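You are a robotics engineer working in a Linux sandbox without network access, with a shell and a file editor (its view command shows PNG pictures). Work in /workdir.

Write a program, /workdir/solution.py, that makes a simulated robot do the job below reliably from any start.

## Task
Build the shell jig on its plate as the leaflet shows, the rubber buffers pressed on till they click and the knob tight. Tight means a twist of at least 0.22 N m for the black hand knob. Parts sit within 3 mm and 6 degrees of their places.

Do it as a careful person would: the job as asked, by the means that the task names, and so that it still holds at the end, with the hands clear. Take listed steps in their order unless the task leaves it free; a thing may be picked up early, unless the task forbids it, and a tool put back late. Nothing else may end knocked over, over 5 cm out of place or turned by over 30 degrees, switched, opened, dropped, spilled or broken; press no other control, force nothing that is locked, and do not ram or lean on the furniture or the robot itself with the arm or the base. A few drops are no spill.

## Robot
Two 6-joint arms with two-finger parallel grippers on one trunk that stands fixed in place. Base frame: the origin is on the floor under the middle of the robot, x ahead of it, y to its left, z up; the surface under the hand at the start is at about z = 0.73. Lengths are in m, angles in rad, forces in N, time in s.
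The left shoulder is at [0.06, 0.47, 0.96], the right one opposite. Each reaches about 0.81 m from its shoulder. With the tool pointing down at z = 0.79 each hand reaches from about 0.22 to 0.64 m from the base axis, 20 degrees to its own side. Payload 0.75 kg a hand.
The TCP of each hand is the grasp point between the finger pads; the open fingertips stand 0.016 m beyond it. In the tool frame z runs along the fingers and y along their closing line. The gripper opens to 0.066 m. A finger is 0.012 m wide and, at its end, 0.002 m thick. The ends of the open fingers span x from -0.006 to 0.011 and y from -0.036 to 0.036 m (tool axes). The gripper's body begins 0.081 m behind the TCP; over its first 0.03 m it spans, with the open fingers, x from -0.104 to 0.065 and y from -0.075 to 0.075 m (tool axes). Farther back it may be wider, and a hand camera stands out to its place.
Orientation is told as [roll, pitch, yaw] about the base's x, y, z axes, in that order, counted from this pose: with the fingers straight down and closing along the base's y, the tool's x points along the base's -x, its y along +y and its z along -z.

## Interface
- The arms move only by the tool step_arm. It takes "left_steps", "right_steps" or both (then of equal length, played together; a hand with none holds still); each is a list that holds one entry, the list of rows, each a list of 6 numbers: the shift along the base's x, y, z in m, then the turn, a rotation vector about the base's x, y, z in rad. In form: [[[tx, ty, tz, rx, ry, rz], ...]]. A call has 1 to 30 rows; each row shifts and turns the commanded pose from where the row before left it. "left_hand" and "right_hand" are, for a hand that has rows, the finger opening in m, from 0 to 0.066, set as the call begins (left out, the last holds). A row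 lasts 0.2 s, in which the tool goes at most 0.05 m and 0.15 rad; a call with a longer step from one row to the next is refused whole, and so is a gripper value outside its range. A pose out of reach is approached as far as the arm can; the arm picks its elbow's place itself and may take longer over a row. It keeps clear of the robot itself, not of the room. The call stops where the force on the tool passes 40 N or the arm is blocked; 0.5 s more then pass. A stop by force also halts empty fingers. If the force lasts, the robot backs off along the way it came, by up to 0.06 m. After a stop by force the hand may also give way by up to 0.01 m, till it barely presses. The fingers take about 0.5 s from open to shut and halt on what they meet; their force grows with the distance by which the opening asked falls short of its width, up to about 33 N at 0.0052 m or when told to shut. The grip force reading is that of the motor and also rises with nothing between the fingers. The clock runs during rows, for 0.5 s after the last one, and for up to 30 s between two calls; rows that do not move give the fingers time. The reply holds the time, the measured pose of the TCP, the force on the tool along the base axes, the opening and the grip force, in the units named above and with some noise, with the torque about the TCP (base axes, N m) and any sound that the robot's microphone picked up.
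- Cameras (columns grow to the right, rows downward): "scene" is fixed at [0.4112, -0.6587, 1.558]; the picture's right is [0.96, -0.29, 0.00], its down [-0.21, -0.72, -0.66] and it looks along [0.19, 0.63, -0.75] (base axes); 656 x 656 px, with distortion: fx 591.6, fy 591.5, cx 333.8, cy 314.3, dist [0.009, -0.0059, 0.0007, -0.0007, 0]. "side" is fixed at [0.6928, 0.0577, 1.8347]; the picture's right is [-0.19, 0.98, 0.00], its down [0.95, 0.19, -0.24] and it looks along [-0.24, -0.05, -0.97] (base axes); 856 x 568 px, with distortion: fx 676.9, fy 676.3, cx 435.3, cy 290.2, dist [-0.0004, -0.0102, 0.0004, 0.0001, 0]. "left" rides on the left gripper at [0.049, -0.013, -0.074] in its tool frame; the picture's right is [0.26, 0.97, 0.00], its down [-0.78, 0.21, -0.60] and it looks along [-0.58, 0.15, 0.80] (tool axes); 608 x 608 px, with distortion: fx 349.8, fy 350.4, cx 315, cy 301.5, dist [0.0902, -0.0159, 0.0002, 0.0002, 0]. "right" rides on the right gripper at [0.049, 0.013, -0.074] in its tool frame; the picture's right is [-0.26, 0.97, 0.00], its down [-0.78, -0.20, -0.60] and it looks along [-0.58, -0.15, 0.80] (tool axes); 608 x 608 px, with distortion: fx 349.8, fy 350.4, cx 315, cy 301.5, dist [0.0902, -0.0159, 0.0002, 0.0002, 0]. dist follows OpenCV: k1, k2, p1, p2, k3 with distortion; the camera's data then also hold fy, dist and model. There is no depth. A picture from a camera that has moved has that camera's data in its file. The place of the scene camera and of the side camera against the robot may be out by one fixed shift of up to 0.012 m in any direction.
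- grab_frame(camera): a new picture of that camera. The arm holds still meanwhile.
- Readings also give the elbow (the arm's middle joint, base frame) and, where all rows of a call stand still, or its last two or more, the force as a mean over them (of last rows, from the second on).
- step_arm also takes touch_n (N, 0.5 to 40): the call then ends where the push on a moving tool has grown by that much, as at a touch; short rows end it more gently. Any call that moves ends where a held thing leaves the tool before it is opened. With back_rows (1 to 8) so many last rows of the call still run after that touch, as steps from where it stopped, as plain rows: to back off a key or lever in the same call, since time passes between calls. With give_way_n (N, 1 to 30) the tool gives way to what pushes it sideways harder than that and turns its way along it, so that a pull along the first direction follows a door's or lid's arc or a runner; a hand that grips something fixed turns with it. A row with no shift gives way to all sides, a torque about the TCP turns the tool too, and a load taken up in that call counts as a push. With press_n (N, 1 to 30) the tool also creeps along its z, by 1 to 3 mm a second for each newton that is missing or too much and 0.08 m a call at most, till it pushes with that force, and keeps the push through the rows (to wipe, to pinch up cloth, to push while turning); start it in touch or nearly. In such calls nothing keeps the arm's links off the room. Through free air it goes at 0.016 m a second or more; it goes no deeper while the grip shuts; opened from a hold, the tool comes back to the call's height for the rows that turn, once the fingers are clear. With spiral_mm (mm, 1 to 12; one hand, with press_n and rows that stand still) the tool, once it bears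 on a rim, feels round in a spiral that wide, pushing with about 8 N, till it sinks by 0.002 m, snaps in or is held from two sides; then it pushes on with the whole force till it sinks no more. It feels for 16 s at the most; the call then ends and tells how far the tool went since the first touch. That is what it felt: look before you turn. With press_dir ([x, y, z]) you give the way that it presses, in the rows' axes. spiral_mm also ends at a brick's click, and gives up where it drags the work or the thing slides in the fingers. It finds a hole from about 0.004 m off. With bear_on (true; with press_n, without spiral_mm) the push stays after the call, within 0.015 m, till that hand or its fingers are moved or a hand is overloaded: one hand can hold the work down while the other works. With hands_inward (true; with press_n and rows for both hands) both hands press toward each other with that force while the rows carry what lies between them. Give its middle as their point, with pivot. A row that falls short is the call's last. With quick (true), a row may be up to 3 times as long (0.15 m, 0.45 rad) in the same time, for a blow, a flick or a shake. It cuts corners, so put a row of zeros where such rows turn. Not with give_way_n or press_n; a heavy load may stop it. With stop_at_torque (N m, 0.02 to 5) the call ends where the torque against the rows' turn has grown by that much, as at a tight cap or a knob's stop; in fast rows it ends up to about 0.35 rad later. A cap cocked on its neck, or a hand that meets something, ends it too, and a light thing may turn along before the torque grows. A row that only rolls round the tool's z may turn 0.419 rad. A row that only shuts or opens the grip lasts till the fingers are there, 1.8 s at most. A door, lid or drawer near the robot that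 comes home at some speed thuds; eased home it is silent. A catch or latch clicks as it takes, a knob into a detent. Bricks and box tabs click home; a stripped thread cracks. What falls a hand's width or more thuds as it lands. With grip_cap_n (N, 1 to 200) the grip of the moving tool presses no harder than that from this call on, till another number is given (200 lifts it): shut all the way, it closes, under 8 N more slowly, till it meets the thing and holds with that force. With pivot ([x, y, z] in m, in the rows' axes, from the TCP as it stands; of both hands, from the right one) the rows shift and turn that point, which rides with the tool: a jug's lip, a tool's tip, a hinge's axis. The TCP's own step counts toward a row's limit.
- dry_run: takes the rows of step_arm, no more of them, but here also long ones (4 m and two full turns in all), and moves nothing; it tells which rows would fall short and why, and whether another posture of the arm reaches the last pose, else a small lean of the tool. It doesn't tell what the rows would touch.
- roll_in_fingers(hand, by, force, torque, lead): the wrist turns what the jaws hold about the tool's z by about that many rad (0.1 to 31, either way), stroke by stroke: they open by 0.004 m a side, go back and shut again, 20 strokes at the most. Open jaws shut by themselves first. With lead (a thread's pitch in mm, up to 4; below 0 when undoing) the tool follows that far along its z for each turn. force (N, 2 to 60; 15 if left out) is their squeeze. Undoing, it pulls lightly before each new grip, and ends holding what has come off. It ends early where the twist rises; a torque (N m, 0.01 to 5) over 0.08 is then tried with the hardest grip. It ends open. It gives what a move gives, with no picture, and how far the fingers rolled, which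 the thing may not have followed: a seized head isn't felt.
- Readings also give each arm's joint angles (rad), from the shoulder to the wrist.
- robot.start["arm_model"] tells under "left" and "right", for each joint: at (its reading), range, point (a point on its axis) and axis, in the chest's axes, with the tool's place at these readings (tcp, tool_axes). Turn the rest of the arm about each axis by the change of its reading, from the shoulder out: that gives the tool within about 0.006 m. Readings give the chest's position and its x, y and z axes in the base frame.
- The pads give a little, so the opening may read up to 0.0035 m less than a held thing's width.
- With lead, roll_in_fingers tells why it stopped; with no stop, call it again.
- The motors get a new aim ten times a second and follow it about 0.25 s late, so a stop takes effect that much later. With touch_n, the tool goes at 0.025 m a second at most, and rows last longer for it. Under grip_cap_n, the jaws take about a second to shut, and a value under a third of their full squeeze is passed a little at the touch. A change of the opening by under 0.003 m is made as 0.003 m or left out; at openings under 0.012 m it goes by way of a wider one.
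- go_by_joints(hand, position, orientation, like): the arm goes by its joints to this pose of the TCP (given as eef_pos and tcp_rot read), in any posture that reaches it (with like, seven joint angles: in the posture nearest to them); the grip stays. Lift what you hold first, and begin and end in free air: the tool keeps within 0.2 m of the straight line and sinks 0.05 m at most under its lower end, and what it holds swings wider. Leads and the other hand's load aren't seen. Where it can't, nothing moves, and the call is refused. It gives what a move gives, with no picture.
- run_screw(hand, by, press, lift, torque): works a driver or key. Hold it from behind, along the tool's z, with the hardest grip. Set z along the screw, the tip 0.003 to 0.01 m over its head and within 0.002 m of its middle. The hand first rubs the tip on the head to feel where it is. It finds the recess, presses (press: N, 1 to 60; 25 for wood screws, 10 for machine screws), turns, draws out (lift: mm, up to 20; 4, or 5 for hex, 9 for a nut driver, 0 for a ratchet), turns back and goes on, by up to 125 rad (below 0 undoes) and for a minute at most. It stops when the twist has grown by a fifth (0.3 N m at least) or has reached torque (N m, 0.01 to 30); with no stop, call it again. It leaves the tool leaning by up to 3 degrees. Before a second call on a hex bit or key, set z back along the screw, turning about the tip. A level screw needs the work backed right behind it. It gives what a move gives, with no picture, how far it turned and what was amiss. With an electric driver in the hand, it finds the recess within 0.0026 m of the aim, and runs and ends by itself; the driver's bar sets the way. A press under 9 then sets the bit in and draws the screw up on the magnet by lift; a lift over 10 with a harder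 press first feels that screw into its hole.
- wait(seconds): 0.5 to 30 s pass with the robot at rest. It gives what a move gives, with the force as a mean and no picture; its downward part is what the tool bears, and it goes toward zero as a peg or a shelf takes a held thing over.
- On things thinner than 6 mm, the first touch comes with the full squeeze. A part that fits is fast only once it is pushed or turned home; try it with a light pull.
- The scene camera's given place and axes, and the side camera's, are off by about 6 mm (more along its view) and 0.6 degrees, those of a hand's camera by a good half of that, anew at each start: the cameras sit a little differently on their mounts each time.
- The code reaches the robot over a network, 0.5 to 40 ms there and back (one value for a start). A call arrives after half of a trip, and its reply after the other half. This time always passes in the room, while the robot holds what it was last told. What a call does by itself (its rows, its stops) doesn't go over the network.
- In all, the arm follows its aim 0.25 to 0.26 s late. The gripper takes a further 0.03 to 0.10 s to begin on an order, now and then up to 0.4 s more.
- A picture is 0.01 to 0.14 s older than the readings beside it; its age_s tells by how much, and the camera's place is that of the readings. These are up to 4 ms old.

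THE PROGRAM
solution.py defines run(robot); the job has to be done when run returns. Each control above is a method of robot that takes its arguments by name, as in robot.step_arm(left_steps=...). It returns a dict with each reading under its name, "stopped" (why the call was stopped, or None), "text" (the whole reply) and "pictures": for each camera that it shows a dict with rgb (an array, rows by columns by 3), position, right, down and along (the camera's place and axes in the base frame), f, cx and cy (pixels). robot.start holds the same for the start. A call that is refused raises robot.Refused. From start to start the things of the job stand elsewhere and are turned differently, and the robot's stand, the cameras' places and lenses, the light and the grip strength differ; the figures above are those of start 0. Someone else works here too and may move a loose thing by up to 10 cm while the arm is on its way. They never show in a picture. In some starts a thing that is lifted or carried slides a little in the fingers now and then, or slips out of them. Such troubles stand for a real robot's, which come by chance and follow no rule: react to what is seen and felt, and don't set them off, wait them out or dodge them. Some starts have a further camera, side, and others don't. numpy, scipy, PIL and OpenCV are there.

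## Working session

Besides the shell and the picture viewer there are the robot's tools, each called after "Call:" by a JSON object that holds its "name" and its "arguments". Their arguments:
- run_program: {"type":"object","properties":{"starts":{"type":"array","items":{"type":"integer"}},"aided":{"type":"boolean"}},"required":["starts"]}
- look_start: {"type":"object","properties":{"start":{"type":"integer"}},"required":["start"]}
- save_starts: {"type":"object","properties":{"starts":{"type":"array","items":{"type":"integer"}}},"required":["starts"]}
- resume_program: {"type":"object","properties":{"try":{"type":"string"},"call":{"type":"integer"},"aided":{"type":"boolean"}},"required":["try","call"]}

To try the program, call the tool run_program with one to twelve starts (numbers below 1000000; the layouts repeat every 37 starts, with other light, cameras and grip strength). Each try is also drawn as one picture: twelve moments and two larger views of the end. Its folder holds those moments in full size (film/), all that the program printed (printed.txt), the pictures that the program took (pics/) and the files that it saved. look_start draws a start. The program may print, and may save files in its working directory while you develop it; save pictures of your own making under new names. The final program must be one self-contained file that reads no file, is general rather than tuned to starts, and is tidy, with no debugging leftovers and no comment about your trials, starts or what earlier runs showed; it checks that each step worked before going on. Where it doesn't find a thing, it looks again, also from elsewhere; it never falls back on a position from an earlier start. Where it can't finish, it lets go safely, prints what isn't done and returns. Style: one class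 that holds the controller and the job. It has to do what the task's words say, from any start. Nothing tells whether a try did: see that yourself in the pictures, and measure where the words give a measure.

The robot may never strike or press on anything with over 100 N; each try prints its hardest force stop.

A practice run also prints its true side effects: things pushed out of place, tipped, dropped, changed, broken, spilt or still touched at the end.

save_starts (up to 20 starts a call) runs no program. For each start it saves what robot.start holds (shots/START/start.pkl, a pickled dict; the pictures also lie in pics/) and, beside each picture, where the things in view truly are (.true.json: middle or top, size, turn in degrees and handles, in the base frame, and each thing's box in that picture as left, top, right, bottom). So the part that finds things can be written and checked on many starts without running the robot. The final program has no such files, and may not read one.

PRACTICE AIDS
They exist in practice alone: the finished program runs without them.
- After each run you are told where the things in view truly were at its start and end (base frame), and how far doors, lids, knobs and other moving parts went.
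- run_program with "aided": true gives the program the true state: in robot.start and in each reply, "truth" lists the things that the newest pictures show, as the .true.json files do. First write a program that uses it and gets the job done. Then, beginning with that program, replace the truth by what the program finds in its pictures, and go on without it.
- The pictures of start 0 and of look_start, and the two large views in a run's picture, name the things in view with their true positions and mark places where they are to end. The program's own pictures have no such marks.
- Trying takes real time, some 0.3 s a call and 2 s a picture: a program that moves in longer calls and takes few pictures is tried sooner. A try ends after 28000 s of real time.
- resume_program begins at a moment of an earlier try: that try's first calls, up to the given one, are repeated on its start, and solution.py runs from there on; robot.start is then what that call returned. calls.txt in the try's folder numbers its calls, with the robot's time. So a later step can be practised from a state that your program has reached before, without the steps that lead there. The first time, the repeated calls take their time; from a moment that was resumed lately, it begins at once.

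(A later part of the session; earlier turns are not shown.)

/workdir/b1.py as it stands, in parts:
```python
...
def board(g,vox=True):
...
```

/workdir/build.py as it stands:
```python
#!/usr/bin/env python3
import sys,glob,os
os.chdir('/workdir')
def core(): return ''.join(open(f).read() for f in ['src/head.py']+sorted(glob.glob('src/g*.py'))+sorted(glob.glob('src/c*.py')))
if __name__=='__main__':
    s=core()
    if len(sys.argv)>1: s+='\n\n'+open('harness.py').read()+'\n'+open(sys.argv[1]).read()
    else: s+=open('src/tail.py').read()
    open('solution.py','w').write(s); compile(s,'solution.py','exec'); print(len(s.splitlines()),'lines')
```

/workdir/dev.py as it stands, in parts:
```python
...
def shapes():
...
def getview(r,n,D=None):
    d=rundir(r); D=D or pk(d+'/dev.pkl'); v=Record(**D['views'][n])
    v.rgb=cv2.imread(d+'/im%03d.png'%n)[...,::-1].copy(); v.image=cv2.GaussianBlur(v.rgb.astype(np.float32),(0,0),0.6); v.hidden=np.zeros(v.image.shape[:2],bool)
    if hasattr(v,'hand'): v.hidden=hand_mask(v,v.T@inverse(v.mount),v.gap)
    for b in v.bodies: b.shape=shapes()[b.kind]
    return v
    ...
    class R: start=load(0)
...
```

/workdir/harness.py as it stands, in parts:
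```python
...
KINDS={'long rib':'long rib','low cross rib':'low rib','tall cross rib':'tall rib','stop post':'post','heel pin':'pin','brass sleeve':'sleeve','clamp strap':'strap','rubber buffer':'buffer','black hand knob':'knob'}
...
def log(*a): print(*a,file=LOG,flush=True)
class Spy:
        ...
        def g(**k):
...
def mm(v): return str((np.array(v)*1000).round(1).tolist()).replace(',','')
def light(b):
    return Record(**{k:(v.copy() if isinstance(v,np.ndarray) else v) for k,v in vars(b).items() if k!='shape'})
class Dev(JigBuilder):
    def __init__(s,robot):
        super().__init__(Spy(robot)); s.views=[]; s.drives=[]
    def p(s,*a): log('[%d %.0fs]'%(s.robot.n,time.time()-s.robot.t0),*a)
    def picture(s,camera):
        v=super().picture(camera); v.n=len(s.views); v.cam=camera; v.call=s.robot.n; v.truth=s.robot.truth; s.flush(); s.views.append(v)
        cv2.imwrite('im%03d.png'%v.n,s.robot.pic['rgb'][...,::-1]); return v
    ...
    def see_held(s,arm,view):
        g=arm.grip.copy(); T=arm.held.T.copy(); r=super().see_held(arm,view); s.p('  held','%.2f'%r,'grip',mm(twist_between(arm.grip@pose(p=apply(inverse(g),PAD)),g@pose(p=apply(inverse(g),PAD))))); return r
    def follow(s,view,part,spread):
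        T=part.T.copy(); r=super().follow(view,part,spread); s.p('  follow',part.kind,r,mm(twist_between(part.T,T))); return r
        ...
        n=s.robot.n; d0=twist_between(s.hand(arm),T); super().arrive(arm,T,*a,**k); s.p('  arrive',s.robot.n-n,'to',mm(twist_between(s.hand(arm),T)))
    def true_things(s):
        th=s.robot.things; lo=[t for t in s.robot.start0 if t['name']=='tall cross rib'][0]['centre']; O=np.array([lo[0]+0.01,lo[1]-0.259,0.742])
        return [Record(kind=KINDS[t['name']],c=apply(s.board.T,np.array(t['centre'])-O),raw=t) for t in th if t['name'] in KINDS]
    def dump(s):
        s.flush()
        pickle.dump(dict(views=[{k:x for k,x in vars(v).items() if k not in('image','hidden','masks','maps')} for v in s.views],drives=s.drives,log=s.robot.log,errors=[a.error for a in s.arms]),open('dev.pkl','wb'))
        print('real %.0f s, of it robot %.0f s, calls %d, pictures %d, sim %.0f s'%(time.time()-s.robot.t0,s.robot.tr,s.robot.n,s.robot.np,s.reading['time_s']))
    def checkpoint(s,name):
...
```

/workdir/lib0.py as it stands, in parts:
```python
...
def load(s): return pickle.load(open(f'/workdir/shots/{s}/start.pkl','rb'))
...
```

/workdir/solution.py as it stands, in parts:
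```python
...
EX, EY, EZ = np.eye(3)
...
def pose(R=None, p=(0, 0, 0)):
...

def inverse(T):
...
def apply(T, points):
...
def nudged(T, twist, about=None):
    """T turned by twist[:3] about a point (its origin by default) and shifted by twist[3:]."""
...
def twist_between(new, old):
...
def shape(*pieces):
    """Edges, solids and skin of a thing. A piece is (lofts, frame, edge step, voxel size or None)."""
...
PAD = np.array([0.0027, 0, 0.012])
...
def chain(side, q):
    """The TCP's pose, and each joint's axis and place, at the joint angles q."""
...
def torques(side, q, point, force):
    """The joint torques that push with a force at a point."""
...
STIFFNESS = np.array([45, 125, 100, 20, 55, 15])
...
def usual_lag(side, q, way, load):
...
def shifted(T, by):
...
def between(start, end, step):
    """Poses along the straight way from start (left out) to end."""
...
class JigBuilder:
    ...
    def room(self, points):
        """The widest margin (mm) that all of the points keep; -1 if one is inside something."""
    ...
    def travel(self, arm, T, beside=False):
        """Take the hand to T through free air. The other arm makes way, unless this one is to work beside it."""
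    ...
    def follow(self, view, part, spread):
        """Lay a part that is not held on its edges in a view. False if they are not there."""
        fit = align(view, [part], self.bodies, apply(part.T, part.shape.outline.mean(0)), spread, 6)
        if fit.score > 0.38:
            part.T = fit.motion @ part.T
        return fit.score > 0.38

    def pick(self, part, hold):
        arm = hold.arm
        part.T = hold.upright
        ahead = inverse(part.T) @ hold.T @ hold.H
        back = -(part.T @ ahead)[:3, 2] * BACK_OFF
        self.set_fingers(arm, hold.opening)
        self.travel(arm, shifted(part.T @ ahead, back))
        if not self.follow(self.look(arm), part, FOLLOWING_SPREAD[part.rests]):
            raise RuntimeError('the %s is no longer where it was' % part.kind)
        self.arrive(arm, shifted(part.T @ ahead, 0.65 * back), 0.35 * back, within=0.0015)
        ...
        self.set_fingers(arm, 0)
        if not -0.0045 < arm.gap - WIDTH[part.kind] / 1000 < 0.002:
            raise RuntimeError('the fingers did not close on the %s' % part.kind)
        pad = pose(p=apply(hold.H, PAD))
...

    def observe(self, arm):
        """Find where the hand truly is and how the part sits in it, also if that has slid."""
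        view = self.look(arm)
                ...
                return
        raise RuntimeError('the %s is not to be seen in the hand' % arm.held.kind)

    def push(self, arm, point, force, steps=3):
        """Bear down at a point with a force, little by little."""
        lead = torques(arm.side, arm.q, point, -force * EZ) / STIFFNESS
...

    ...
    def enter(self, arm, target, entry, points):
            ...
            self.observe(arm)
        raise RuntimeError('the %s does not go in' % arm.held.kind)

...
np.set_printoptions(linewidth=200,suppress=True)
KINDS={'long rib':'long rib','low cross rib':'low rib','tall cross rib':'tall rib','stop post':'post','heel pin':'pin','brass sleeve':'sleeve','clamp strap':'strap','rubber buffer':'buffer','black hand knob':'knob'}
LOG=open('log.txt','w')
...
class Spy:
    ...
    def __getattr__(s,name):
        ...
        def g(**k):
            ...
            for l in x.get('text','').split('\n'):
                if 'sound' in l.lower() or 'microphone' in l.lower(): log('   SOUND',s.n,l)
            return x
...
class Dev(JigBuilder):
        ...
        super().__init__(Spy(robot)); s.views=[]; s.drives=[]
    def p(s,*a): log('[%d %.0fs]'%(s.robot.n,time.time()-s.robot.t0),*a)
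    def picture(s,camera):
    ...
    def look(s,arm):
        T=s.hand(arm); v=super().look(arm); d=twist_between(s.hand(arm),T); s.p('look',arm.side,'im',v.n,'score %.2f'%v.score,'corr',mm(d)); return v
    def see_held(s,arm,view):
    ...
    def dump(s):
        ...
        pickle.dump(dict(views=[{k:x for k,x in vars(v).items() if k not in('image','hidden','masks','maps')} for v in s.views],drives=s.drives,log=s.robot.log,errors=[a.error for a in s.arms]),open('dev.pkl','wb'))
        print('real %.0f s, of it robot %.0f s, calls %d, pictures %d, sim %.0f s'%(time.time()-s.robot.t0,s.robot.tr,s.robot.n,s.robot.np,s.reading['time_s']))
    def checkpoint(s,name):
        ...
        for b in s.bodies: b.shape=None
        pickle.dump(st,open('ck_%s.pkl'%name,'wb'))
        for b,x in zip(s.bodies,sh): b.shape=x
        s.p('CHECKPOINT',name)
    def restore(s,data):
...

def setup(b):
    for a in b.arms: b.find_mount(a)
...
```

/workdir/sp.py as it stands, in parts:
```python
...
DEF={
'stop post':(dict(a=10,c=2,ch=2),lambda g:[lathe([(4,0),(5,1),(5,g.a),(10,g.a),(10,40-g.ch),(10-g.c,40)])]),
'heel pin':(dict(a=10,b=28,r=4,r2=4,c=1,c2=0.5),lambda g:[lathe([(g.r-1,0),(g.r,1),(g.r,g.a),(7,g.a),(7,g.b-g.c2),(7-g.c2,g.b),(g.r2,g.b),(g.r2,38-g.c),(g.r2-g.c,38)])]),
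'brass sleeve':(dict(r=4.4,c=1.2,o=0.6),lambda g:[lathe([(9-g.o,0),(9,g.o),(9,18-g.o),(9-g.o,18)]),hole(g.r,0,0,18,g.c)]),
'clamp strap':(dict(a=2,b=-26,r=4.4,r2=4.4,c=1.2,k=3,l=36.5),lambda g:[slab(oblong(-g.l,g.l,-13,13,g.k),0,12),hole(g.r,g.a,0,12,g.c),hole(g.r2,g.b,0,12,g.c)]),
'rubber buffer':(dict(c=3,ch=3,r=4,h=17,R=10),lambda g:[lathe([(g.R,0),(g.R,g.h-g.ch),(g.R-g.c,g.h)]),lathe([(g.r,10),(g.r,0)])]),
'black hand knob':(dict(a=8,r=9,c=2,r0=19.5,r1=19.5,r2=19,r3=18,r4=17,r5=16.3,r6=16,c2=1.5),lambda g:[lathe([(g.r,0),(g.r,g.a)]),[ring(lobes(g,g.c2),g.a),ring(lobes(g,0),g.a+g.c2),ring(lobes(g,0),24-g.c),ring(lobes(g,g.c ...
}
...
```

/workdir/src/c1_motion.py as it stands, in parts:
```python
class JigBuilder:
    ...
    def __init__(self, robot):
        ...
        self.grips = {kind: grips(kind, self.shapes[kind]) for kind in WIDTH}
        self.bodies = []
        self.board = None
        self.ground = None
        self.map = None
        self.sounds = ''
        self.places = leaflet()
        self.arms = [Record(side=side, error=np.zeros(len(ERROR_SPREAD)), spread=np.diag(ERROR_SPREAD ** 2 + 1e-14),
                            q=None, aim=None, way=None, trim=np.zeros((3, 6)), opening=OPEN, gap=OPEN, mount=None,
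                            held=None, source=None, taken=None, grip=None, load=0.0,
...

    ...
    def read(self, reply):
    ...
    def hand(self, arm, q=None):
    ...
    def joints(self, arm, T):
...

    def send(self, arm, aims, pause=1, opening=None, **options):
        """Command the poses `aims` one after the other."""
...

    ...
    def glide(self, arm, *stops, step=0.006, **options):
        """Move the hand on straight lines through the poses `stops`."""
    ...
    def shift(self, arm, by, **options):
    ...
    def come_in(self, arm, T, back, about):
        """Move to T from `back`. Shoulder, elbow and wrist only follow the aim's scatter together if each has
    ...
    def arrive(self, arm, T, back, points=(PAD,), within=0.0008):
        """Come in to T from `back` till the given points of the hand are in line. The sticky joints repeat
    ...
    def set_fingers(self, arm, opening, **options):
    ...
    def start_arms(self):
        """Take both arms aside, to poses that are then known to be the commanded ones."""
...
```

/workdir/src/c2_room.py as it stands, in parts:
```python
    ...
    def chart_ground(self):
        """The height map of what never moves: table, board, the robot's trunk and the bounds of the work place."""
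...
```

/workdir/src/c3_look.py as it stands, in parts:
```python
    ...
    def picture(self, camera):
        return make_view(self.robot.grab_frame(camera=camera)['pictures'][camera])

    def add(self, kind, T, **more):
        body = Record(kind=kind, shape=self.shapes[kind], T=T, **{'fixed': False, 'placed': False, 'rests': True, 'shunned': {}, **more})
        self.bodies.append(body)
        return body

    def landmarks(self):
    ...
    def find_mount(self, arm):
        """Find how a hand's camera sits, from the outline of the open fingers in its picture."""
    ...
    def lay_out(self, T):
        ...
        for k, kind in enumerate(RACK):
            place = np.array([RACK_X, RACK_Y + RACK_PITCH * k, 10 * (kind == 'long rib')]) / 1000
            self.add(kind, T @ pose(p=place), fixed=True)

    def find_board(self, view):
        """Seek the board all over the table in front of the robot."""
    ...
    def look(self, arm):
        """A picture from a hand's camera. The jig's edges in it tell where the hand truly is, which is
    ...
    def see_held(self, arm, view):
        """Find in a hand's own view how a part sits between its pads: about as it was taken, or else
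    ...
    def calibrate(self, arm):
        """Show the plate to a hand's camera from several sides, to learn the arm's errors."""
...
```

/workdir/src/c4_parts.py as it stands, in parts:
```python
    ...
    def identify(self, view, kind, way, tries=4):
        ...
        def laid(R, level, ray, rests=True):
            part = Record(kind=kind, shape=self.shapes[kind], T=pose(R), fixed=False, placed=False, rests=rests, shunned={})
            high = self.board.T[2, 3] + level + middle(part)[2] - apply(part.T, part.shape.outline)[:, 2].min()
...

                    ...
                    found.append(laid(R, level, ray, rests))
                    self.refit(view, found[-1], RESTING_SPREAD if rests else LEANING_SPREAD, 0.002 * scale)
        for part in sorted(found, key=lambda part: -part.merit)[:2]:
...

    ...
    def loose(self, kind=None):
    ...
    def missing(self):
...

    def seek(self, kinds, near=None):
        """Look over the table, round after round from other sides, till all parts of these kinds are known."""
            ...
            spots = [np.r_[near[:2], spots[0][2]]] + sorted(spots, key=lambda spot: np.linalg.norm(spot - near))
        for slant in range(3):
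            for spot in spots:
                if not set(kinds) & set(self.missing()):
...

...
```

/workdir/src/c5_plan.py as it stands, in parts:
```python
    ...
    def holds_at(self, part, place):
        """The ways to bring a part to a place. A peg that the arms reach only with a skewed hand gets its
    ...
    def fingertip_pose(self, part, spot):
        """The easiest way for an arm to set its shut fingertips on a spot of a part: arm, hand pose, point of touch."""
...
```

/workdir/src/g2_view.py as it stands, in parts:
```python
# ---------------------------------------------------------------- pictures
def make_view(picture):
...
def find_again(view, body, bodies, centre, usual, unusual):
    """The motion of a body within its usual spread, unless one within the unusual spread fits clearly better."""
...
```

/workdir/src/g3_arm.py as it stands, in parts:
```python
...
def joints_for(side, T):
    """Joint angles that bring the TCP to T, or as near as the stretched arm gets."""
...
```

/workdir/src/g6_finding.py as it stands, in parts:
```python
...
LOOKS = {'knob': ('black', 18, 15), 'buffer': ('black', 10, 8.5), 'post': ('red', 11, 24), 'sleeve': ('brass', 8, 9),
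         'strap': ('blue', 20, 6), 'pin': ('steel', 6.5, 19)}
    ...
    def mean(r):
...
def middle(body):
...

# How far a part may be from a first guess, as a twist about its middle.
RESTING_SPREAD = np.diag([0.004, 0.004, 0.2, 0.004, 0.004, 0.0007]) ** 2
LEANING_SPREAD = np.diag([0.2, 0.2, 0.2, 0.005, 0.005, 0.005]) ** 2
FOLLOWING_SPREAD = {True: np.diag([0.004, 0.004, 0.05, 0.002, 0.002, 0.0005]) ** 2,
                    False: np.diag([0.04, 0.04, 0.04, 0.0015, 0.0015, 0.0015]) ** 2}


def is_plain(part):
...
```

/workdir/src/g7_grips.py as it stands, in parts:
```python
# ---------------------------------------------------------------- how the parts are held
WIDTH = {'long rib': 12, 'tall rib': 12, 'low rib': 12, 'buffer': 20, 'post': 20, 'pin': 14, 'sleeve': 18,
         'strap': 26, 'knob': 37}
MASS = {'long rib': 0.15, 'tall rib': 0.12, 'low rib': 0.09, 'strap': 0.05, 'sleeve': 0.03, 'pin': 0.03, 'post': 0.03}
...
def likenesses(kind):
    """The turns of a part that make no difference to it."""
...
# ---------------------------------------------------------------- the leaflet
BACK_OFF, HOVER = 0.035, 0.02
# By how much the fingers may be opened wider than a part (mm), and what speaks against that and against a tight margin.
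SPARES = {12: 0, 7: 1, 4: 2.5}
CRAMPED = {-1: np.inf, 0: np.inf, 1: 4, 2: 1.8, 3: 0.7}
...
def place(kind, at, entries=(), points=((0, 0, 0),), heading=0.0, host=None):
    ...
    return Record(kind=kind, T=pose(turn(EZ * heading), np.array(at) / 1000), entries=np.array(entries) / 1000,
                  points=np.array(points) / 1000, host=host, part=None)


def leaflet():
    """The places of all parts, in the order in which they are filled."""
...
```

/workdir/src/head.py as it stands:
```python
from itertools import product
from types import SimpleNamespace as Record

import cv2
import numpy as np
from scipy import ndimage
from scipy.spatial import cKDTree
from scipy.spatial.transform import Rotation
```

```bash
cd /workdir && cat > src/c6_handle.py <<'E'
    # ------------------------------------------------------------ taking and setting
    def follow(self, view, part, usual, unusual):
        """Lay a part that is not held on its edges in a view. False if they are not there."""
        fit, _ = find_again(view, part, self.bodies, apply(part.T, part.shape.outline.mean(0)), usual, unusual)
        if fit.score > 0.38:
            part.T = fit.motion @ part.T
        return fit.score > 0.38

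    def pick(self, part, hold):
        arm = hold.arm
        part.T = hold.upright
        ahead = inverse(part.T) @ hold.T @ hold.H
        back = -(part.T @ ahead)[:3, 2] * BACK_OFF
        self.travel(arm, shifted(part.T @ ahead, back))
        self.set_fingers(arm, hold.opening)
        if not self.follow(self.look(arm), part, FOLLOWING_SPREAD[part.rests], GUESS_SPREAD[part.rests]):
            raise RuntimeError('the %s is no longer where it was' % part.kind)
        self.arrive(arm, shifted(part.T @ ahead, 0.55 * back), 0.35 * back, within=0.0015)
        self.arrive(arm, part.T @ ahead, 0.4 * back, within=0.0013)
        self.set_fingers(arm, 0)
        if not -0.0055 < arm.gap - WIDTH[part.kind] / 1000 < 0.0035:
            raise RuntimeError('the fingers did not close on the %s' % part.kind)
        pad = pose(p=apply(hold.H, PAD))
        off = twist_between(inverse(self.hand(arm)) @ part.T @ pad, inverse(hold.H) @ pad)
        arm.held, arm.grip = part, nudged(inverse(hold.H), off * (0, 1, 0, 1, 0, 1), PAD)
        arm.taken, arm.load, part.fixed = arm.grip, MASS.get(part.kind, 0.01), False
        arm.source = Record(**{**vars(hold), 'T': part.T @ ahead @ inverse(hold.H)})
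        self.shift(arm, 0.03 * EZ)

    def observe(self, arm):
        """Find where the hand truly is and how the part sits in it, also if that has slid."""
        if self.see_held(arm, self.look(arm)) < 0.35:
            raise RuntimeError('the %s is not to be seen in the hand' % arm.held.kind)

    def push(self, arm, point, force, steps=3):
        """Bear down at a point with a force, little by little."""
        lead = torques(arm.side, arm.q, point, -force * EZ) / STIFFNESS
        slack = arm.q + usual_lag(arm.side, arm.q, np.sign(lead) * (np.abs(lead) > 0.002), arm.load)
        self.send(arm, [chain(arm.side, slack + lead * k / steps)[0] for k in range(1, steps + 1)], pause=2)

    def press(self, arm, point):
        """Bear down at a point of the hand, harder and harder, till there is a click."""
        self.sounds = ''
        for force in PRESS_FORCES:
            self.push(arm, apply(self.hand(arm), point), force, 4)
            if 'click' in self.sounds:
                break
        self.ease(arm)
        return 'click' in self.sounds

    def ease(self, arm):
        """Take a push off."""
        slack = chain(arm.side, arm.q + usual_lag(arm.side, arm.q, 0, arm.load))[0]
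        self.send(arm, between(arm.aim, slack, 0.02))

    def height(self, arm, target, points):
        return (apply(arm.held.T, points) - apply(target, points))[:, 2].mean()

    def lower(self, arm, target, height, points, force, short):
        """Let a held part down to a height over its target, if need be with a push. False if it stays `short` of that."""
        left = self.height(arm, target, points) - height
        if left > short:
            self.shift(arm, -left * EZ, step=0.003 + 0.03 * left)
        for share in (0.5, 1):
            if self.height(arm, target, points) - height > short:
                self.push(arm, apply(arm.held.T, points).mean(0), share * force)
        return self.height(arm, target, points) - height <= short

    def enter(self, arm, target, entry, depth, points):
        """Lead a held part some depth into a mouth that it meets at the height `entry`. The way in is first
        rehearsed in the air. After a miss the part is looked at anew."""
        for attempt in range(8):
            aside = 0.0007 * (attempt > 1) * (EX * np.cos(2.4 * attempt) + EY * np.sin(2.4 * attempt))
            above, inside = (shifted(target, aside + up * EZ) @ inverse(arm.grip) for up in (entry + 0.005, entry - depth))
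            self.arrive(arm, above, (0.01 + depth) * EZ, apply(arm.grip, points))
            self.come_in(arm, inside, (0.01 + depth) * EZ, apply(arm.grip, points).mean(0))
            if self.lower(arm, target, entry - depth, points, 2.5, depth / 2):
                return
            self.shift(arm, HOVER * EZ)
            self.observe(arm)
        raise RuntimeError('the %s does not go in' % arm.held.kind)

    def put(self, hold, entries, points):
        """Bring a held part over its place, lead it through the mouths on its way and let it down."""
        arm, target = hold.arm, hold.T
        self.travel(arm, shifted(target, (max(entries, default=0) + HOVER) * EZ) @ inverse(arm.grip))
        self.observe(arm)
        if not len(entries):
            self.arrive(arm, shifted(target, 0.004 * EZ) @ inverse(arm.grip), 0.012 * EZ, apply(arm.grip, points), 0.0015)
        for entry in entries:
            if entry < entries[0] - 2 * HOVER:
                self.lower(arm, target, entry + HOVER, points, 3, 0.004)
                self.observe(arm)
            self.enter(arm, target, entry, min(entry, 0.005), points)
        return self.lower(arm, target, -0.001, points, 5 if len(entries) else 2, 0.001)

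    def release(self, arm, opening):
        """Open the fingers and draw them back."""
        self.ease(arm)
        self.set_fingers(arm, opening)
        arm.held, arm.load = None, 0.0
        self.shift(arm, -BACK_OFF * self.hand(arm)[:3, 2])

    def press_home(self, part):
        """Press on a part's top with the shut fingertips. Tells whether it clicked."""
        def top():
            return apply(part.T, part.shape.outline[:, 2].max() * EZ)

        arm, T, tip = self.fingertip_pose(part, top())
        self.travel(arm, shifted(T, HOVER * EZ))
        self.follow(self.look(arm), part, SEATED_SPREAD, GUESS_SPREAD[False])
        self.set_fingers(arm, 0)
        T = shifted(T, top() - apply(T, tip))
        self.arrive(arm, shifted(T, 0.005 * EZ), 0.015 * EZ, [tip], 0.001)
        self.come_in(arm, shifted(T, -0.003 * EZ), 0.015 * EZ, tip)
        clicked = self.press(arm, tip)
        self.glide(arm, shifted(T, HOVER * EZ))
        self.set_fingers(arm, 0.035)
        return arm, clicked

E
python3 - <<'E'
def sub(f,a,b,n=1):
    s=open(f).read(); assert a in s,(f,a); open(f,'w').write(s.replace(a,b,n))
sub('/workdir/src/g6_finding.py','''# How far a part may be from a first guess, as a twist about its middle.
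RESTING_SPREAD = np.diag([0.004, 0.004, 0.2, 0.004, 0.004, 0.0007]) ** 2
LEANING_SPREAD = np.diag([0.2, 0.2, 0.2, 0.005, 0.005, 0.005]) ** 2
''','''# How far a part may be from a first guess and from where it was last seen, as a twist about its middle:
# one that rests on a level face (True), and one that leans (False). And how far one may be that sits in its place.
GUESS_SPREAD = {True: np.diag([0.004, 0.004, 0.2, 0.004, 0.004, 0.0007]) ** 2,
                False: np.diag([0.2, 0.2, 0.2, 0.005, 0.005, 0.005]) ** 2}
''')
sub('/workdir/src/g6_finding.py','''0.0015, 0.0015, 0.0015]) ** 2}
''','''0.0015, 0.0015, 0.0015]) ** 2}
SEATED_SPREAD = np.diag([0.01, 0.01, 0.005, 0.0005, 0.0005, 0.002]) ** 2
''')
sub('/workdir/src/c4_parts.py',"RESTING_SPREAD if rests else LEANING_SPREAD","GUESS_SPREAD[rests]")
sub('/workdir/src/c4_parts.py',"LEANING_SPREAD","GUESS_SPREAD[False]")
sub('/workdir/src/g7_grips.py',"BACK_OFF, HOVER = 0.035, 0.02\n","BACK_OFF, HOVER = 0.035, 0.02\nPRESS_FORCES = (4, 8, 12, 16, 20, 25, 30)\n")
sub('/workdir/src/g7_grips.py',"host=host, part=None)","host=host, part=None, holds=None)")
E
cat > src/c7_job.py <<'E'
    # ------------------------------------------------------------ the job
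    def prepare(self):
        """Find how the cameras sit, where the board is, how the arms err and where the small parts lie."""
        for arm in self.arms:
            self.find_mount(arm)
        self.start_arms()
        if self.find_board(self.picture('scene')) < 0.3:
            raise RuntimeError('the plate is not to be seen')
        for arm in self.arms:
            self.calibrate(arm)

    def set_down(self, hold, points):
        """Put the held part on the mat, and see how it has come to lie."""
        part = hold.arm.held
        self.put(hold, (), points)
        self.release(hold.arm, hold.opening)
        part.T, part.rests = shifted(hold.T, (part.T - hold.T)[:3, 3] * (1, 1, 0)), True
        if not self.follow(self.look(hold.arm), part, FOLLOWING_SPREAD[True], GUESS_SPREAD[True]):
            raise RuntimeError('the %s did not stay where it was put' % part.kind)

    def carry(self, part, goals):
        """Take a part, by way of as many stops on the mat as it needs, till it is held as one of the goals asks."""
        goals = [(goal, self.holds_at(part, goal)) for goal in goals]
        for _ in range(5):
            take, place, hold = self.next_move(part, goals)
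            self.pick(part, take)
            if any(place is goal for goal, _ in goals):
                return hold
            self.set_down(hold, place.points)
        raise RuntimeError('the %s does not come to lie as it should' % part.kind)

    def choose(self, kind):
        """The part of a kind that is next: the nearest rib in the rack, or the loose part with the most room."""
        if kind not in LOOKS:
            return next(body for body in self.bodies if body.kind == kind and not body.placed)
        for _ in range(4):
            if not self.loose(kind):
                self.seek([kind], self.lost.get(kind))
            for part in sorted(self.loose(kind), key=lambda part: (part.troubles, -self.elbow_room(part)))[:1]:
                if self.examine(part):
                    return part
                self.lost[kind] = middle(part)
        raise RuntimeError('no %s is to be found' % kind)

    def elbow_room(self, part):
        return min((np.linalg.norm(middle(part) - middle(other)) for other in self.loose() if other is not part), default=1)

    def misfit(self, part, place):
        """How far a part is beside its place and above it, and how much it leans."""
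        target = self.target(place)
        T = min((part.T @ like for like in likenesses(part.kind)), key=lambda T: np.abs(T - target)[:3, :3].sum())
        off = apply(T, place.points) - apply(target, place.points)
        return np.linalg.norm(off[:, :2], axis=1).max(), off[:, 2].max(), np.arccos(min(T[2, 2], 1))

    def sits(self, arm, part, place):
        """Look whether a part that was let go is at its place. If so, tells whether it is all the way down."""
        if not self.follow(self.look(arm), part, SEATED_SPREAD, GUESS_SPREAD[False]):
            raise RuntimeError('the %s is not at its place' % part.kind)
        beside, above, lean = self.misfit(part, place)
        if beside > 0.003 or lean > 0.6 or above > place.entries[0]:
            raise RuntimeError('the %s sits beside its place' % part.kind)
        return above < 0.002 and lean < 0.07

    def fill(self, place):
        part = self.choose(place.kind)
        hold = self.carry(part, [place])
        arm, pressed = hold.arm, place.kind != 'buffer'
        self.put(hold, [0.003] if hold.perch else place.entries, place.points)
        if not pressed and not hold.perch:
            pressed = self.press(arm, PAD)
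        self.release(arm, hold.opening)
        part.T = hold.upright if hold.perch or not pressed else self.target(place)
        for _ in range(3):
            if self.sits(arm, part, place) and pressed:
                place.part, part.placed, part.fixed = part, True, part.kind not in LOOKS
                return
            arm, clicked = self.press_home(part)
            pressed |= clicked
            part.T = self.target(place) if clicked else part.T
        raise RuntimeError('the %s does not go home' % part.kind)
E
python3 - <<'E'
def sub(f,a,b,n=1):
    s=open(f).read(); assert a in s,(f,a); open(f,'w').write(s.replace(a,b,n))
sub('/workdir/src/c1_motion.py',"        self.places = leaflet()\n","        self.places = leaflet()\n        self.lost = {}\n")
sub('/workdir/src/c3_look.py','''    def add(self, kind, T, **more):
        body = Record(kind=kind, shape=self.shapes[kind], T=T, **{'fixed': False, 'placed': False, 'rests': True, 'shunned': {}, **more})
        self.bodies.append(body)
        return body
''','''    def body(self, kind, T, fixed=False, rests=True):
        return Record(kind=kind, shape=self.shapes[kind], T=T, fixed=fixed, rests=rests, placed=False, troubles=0, shunned={})
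''')
sub('/workdir/src/c3_look.py','''        self.bodies = []
        self.board = self.add('board', T, fixed=True)
''','''        self.board = self.body('board', T, fixed=True)
        self.bodies = [self.board]
''')
sub('/workdir/src/c3_look.py',"self.add(kind, T @ pose(p=place), fixed=True)","self.bodies.append(self.body(kind, T @ pose(p=place), fixed=True))")
sub('/workdir/src/c4_parts.py',"Record(kind=kind, shape=self.shapes[kind], T=pose(R), fixed=False, placed=False, rests=rests, shunned={})","self.body(kind, pose(R), rests=rests)")
sub('/workdir/src/g7_grips.py',", holds=None)",")")
sub('/workdir/src/c4_parts.py','''    def seek(self, kinds, near=None):''','''    def seek(self, kinds, near=None, rounds=3):''')
sub('/workdir/src/c4_parts.py','''        for slant in range(3):
            for spot in spots:''','''        for slant in range(rounds):
            for spot in spots:''')
h=open('/workdir/harness.py').read()
a=h.index("    def follow("); b=h.index("    def send(")
h=h[:a]+'''    def tr(s,part):
        th=[t for t in (s.robot.truth or []) if KINDS.get(t['name'])==part.kind]
        if not th or not s.robot.start0: return ''
        c=apply(part.T,(part.shape.outline.max(0)+part.shape.outline.min(0))/2); t=min(th,key=lambda t:np.linalg.norm(s.tob(t)-c))
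        return 'TRUE %s tilt %s err %s'%(mm(apply(inverse(s.board.T),s.tob(t))),t['tilt'],mm(c-s.tob(t)))
    def tob(s,t): return apply(s.board.T,np.array(t['centre'])-s.O)
    def desc(s,part): return '%s %s tilt %.0f'%(part.kind,mm(apply(inverse(s.board.T)@part.T,(part.shape.outline.max(0)+part.shape.outline.min(0))/2)),np.degrees(np.arccos(np.clip(part.T[2,2],-1,1))))
    def follow(s,view,part,*a):
        T=part.T.copy(); r=super().follow(view,part,*a); s.p('  follow',r,mm(twist_between(part.T,T)),s.desc(part),s.tr(part)); return r
    def examine(s,part):
        r=super().examine(part); s.p('examine',r,s.desc(part),'rests',part.rests,s.tr(part)); return r
    def seek(s,*a,**k):
        s.p('seek',a[0]); super().seek(*a,**k); s.p('sought; missing',s.missing())
        for p in s.loose(): log('     ',s.desc(p),'%.2f'%p.score)
    def next_move(s,part,goals):
        t=time.time(); r=super().next_move(part,goals); s.p('PLAN %.0fs'%(time.time()-t),s.desc(part),'\\n     take',showh(r[0],s),'\\n     put ',showh(r[2],s),'at',mm(apply(inverse(s.board.T),r[2].T[:3,3])),'tilt %.0f'%np.degrees(np.arccos(np.clip(r[2].T[2,2],-1,1)))); return r
    def pick(s,part,hold):
        try: super().pick(part,hold)
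        finally: s.p('picked',part.kind,'gap',hold.arm.gap)
    def push(s,arm,point,force,*a):
        T=s.hand(arm); super().push(arm,point,force,*a); s.p('    push',force,'moved',mm(twist_between(s.hand(arm),T)),'F',s.reading[arm.side+'_contact_force'],'gap',arm.gap)
    def lower(s,arm,target,height,points,*a,**k):
        n=s.robot.n; r=super().lower(arm,target,height,points,*a,**k); s.p('  lower to',mm(height),r,'calls',s.robot.n-n,'off',mm(twist_between(arm.held.T,shifted(target,height*EZ)))); return r
'''+h[b:]
h=h.replace("def light(b):",'''def showh(h,b):
    T=h.T@h.H; R=T[:3,:3]
    return '%s cost %.1f pad %s rel %.0f lean %.0f skew %.0f cam %s open %.0f q %s%s'%(h.arm.side,h.cost,mm(apply(h.H,PAD)),np.degrees(np.arccos(-h.H[2,2])),np.degrees(np.arccos(-R[2,2])),np.degrees(np.arcsin(R[2,1])),'under' if R[2,0]<=0 else 'over',h.opening*1000,b.joints(h.arm,T).round(2),' perch'*h.perch)
def light(b):''')
a=h.index("    def true_things("); b=h.index("    def dump(")
h=h[:a]+h[b:]
h=h.replace("s.views=[]; s.drives=[]\n","s.views=[]; s.drives=[]\n        lo=[t['centre'] for t in s.robot.start0 or [] if t['name']=='tall cross rib']\n        s.O=np.array([lo[0][0]+0.01,lo[0][1]-0.259,0.742]) if lo else np.zeros(3)\n")
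h=h.replace("s.p('  held','%.2f'%r,'grip',mm(twist_between(arm.grip@pose(p=apply(inverse(g),PAD)),g@pose(p=apply(inverse(g),PAD)))));","s.p('  held','%.2f'%r,'grip',mm(twist_between(arm.grip@pose(p=apply(inverse(g),PAD)),g@pose(p=apply(inverse(g),PAD)))),s.desc(arm.held),s.tr(arm.held));")
a=h.index("def setup(b):")
h=h[:a]
open('/workdir/harness.py','w').write(h)
E
cat > e6.py <<'E'
def main(b):
    b.prepare(); b.checkpoint('cal')
    b.seek(list(LOOKS),rounds=1); b.checkpoint('seek')
    order=b.places[:5]+[b.places[k] for k in (6,8,10)]+b.places[11:15]+[b.places[k] for k in (9,5,7)]
    for n,pl in enumerate(order):
        b.p('=== PLACE',n,pl.kind,mm(pl.T[:3,3]))
        b.fill(pl); b.checkpoint('p%d'%n)
E
./build.py e6.py; python3 -m pyflakes solution.py 2>/dev/null | head
```

```text
1672 linesTraceback (most recent call last):
  File "<stdin>", line 57, in <module>
ValueError: substring not found
```

```bash
cd /workdir && cat > harness.py <<'E'
import pickle,time,traceback,copy
np.set_printoptions(linewidth=200,suppress=True)
KINDS={'long rib':'long rib','low cross rib':'low rib','tall cross rib':'tall rib','stop post':'post','heel pin':'pin','brass sleeve':'sleeve','clamp strap':'strap','rubber buffer':'buffer','black hand knob':'knob'}
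LOG=open('log.txt','w')
def log(*a): print(*a,file=LOG,flush=True)
class Spy:
    def __init__(s,r): s.r=r; s.start=r.start; s.Refused=r.Refused; s.n=0; s.np=0; s.log=[]; s.truth=r.start.get('truth'); s.t0=time.time(); s.tr=0; s.start0=s.truth
    def __getattr__(s,name):
        f=getattr(s.r,name)
        def g(**k):
            t=time.time(); x=f(**k); s.tr+=time.time()-t; s.n+=1
            if name=='grab_frame': s.np+=1; s.pic=x['pictures'][k['camera']]
            if x.get('truth'): s.truth=x['truth']
            s.log.append((name,k,{a:b for a,b in x.items() if a not in('pictures','truth')}))
            if x.get('stopped'): log('   STOPPED',s.n,x['stopped'])
            for l in x.get('text','').split('\n'):
                if any(w in l.lower() for w in('sound','microphone','click','thud','heard')): log('   SOUND',s.n,l)
            return x
        return g
def mm(v): return str((np.array(v)*1000).round(1).tolist()).replace(',','')
def showh(h,b):
    T=h.T@h.H; R=T[:3,:3]
    return '%s cost %.1f pad %s rel %.0f lean %.0f skew %.0f cam %s open %.0f q %s%s'%(h.arm.side,h.cost,mm(apply(h.H,PAD)),np.degrees(np.arccos(-h.H[2,2])),np.degrees(np.arccos(-R[2,2])),np.degrees(np.arcsin(R[2,1])),'under' if R[2,0]<=0 else 'over',h.opening*1000,b.joints(h.arm,T).round(2),' perch'*h.perch)
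def light(b):
    return Record(**{k:(v.copy() if isinstance(v,np.ndarray) else v) for k,v in vars(b).items() if k!='shape'})
def tilt(T): return np.degrees(np.arccos(np.clip(T[2,2],-1,1)))
def boxc(part): return apply(part.T,(part.shape.outline.max(0)+part.shape.outline.min(0))/2)
class Dev(JigBuilder):
    def __init__(s,robot):
        super().__init__(Spy(robot)); s.views=[]; s.drives=[]
        lo=[t['centre'] for t in s.robot.start0 or [] if t['name']=='tall cross rib']
        s.O=np.array([lo[0][0]+0.01,lo[0][1]-0.259,0.742]) if lo else None
    def p(s,*a): log('[%d %.0fs]'%(s.robot.n,time.time()-s.robot.t0),*a)
    def picture(s,camera):
        v=super().picture(camera); v.n=len(s.views); v.cam=camera; v.call=s.robot.n; v.truth=s.robot.truth; s.flush(); s.views.append(v)
        cv2.imwrite('im%03d.jpg'%v.n,s.robot.pic['rgb'][...,::-1],[cv2.IMWRITE_JPEG_QUALITY,97,cv2.IMWRITE_JPEG_SAMPLING_FACTOR,cv2.IMWRITE_JPEG_SAMPLING_FACTOR_444]); return v
    def flush(s):
        if s.views and not hasattr(s.views[-1],'bodies'): s.note(s.views[-1])
        for v in s.views[:-4]: v.image=v.masks=v.maps=v.hidden=None
    def note(s,v):
        v.bodies=[light(b) for b in s.bodies]
        for a in s.arms:
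            if a.side==v.cam and a.mount is not None: v.hand=s.hand(a); v.gap=a.gap; v.q=a.q.copy(); v.load=a.load; v.mount=a.mount; v.grip=a.grip; v.taken=a.taken
    def look(s,arm):
        T=s.hand(arm); v=super().look(arm); d=twist_between(s.hand(arm),T); s.p('look',arm.side,'im',v.n,'score %.2f'%v.score,'corr',mm(d)); return v
    def see_held(s,arm,view):
        g=arm.grip.copy(); r=super().see_held(arm,view); s.p('  held','%.2f'%r,'grip',mm(twist_between(arm.grip@pose(p=apply(inverse(g),PAD)),g@pose(p=apply(inverse(g),PAD)))),s.desc(arm.held),s.tr(arm.held)); return r
    def tr(s,part):
        th=[t for t in (s.robot.truth or []) if KINDS.get(t['name'])==part.kind]
        if not th or s.O is None: return ''
        c=apply(inverse(s.board.T),boxc(part)); t=min(th,key=lambda t:np.linalg.norm(t['centre']-s.O-c))
        return 'TRUE %s tilt %s'%(mm(t['centre']-s.O),t['tilt'])
    def desc(s,part): return '%s %s tilt %.0f'%(part.kind,mm(apply(inverse(s.board.T),boxc(part))),tilt(part.T))
    def follow(s,view,part,*a):
        T=part.T.copy(); r=super().follow(view,part,*a); s.p('  follow',r,mm(twist_between(part.T,T)),s.desc(part),s.tr(part)); return r
    def examine(s,part):
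        r=super().examine(part); s.p('examine',r,s.desc(part),'rests',part.rests,s.tr(part)); return r
    def seek(s,*a,**k):
        s.p('seek',a[0]); super().seek(*a,**k); s.p('sought; missing',s.missing())
        for p in s.loose(): log('     ',s.desc(p),'%.2f'%p.score)
    def next_move(s,part,goals):
        t=time.time(); r=super().next_move(part,goals); s.p('PLAN %.0fs'%(time.time()-t),s.desc(part),'\n     take',showh(r[0],s),'\n     put ',showh(r[2],s),'at',mm(apply(inverse(s.board.T),r[2].T[:3,3])),'tilt %.0f'%tilt(r[2].T)); return r
    def pick(s,part,hold):
        try: super().pick(part,hold)
        finally: s.p('picked',part.kind,'gap',hold.arm.gap)
    def push(s,arm,point,force,*a):
        T=s.hand(arm); super().push(arm,point,force,*a); s.p('    push',force,'moved',mm(twist_between(s.hand(arm),T)),'F',s.reading[arm.side+'_contact_force'],'gap',arm.gap)
    def lower(s,arm,target,height,points,*a,**k):
        n=s.robot.n; r=super().lower(arm,target,height,points,*a,**k); s.p('  lower to',mm(height),r,'calls',s.robot.n-n,'off',mm(twist_between(arm.held.T,shifted(target,height*EZ)))); return r
    def send(s,arm,*a,**k):
        s.flush(); return super().send(arm,*a,**k)
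    def drive(s,arm,path,**k):
        q0=arm.q.copy(); super().drive(arm,path,**k)
        s.drives.append(Record(side=arm.side,n=s.robot.n,q0=q0,goal=path[-1],q=arm.q.copy(),aim=joints_for(arm.side,arm.aim),trim=arm.trim.copy(),way=arm.way,load=arm.load,k=k,rows=len(path),F=s.reading[arm.side+'_contact_force'],M=s.reading[arm.side+'_moment']))
    def arrive(s,arm,T,*a,**k):
        n=s.robot.n; super().arrive(arm,T,*a,**k); s.p('  arrive',s.robot.n-n,'to',mm(twist_between(s.hand(arm),T)))
    def dump(s):
        s.flush()
        pickle.dump(dict(views=[{k:x for k,x in vars(v).items() if k not in('image','hidden','masks','maps')} for v in s.views],drives=s.drives,log=s.robot.log,errors=[a.error for a in s.arms]),open('dev.pkl','wb'))
        print('real %.0f s, of it robot %.0f s, calls %d, pictures %d, sim %.0f s'%(time.time()-s.robot.t0,s.robot.tr,s.robot.n,s.robot.np,s.reading['time_s']))
    def checkpoint(s,name):
        st={k:v for k,v in vars(s).items() if k not in('robot','shapes','grips','map','views','drives','reading','ground')}
        class P(pickle.Pickler):
            def persistent_id(_,o): return next((k for k,x in s.shapes.items() if x is o),None)
        with open('ck_%s.pkl'%name,'wb') as f: P(f).dump(st)
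        s.p('CHECKPOINT',name)
    def restore(s,data):
        import io
        class U(pickle.Unpickler):
            def persistent_load(_,k): return s.shapes[k]
        vars(s).update(U(io.BytesIO(data)).load()); s.chart_ground()
        s.read(s.robot.start)
def run(robot):
    b=Dev(robot)
    try: main(b)
    except Exception as e: traceback.print_exc(file=LOG); print('EXC',repr(e))
    b.dump()
E
sed -i "s#im%03d.png'%n)#im%03d.jpg'%n)#" dev.py
cat > e6.py <<'E'
def main(b):
    b.prepare(); b.checkpoint('cal')
    b.seek(list(LOOKS),rounds=1); b.checkpoint('seek')
    order=b.places[:5]+[b.places[k] for k in (6,8,10)]+b.places[11:15]+[b.places[k] for k in (9,5,7)]
    for n,pl in enumerate(order):
        b.p('=== PLACE',n,pl.kind,mm(pl.T[:3,3]))
        b.fill(pl); b.checkpoint('p%d'%n)
E
./build.py e6.py; python3 -c "import pyflakes" ; df -h /workdir | tail -1; du -sh runs
```

```text
1694 lines
/dev/vda        252G  3.0G   79G   4% /
1.3G	runsTraceback (most recent call last):
  File "<string>", line 1, in <module>
    import pyflakes
ModuleNotFoundError: No module named 'pyflakes'
```

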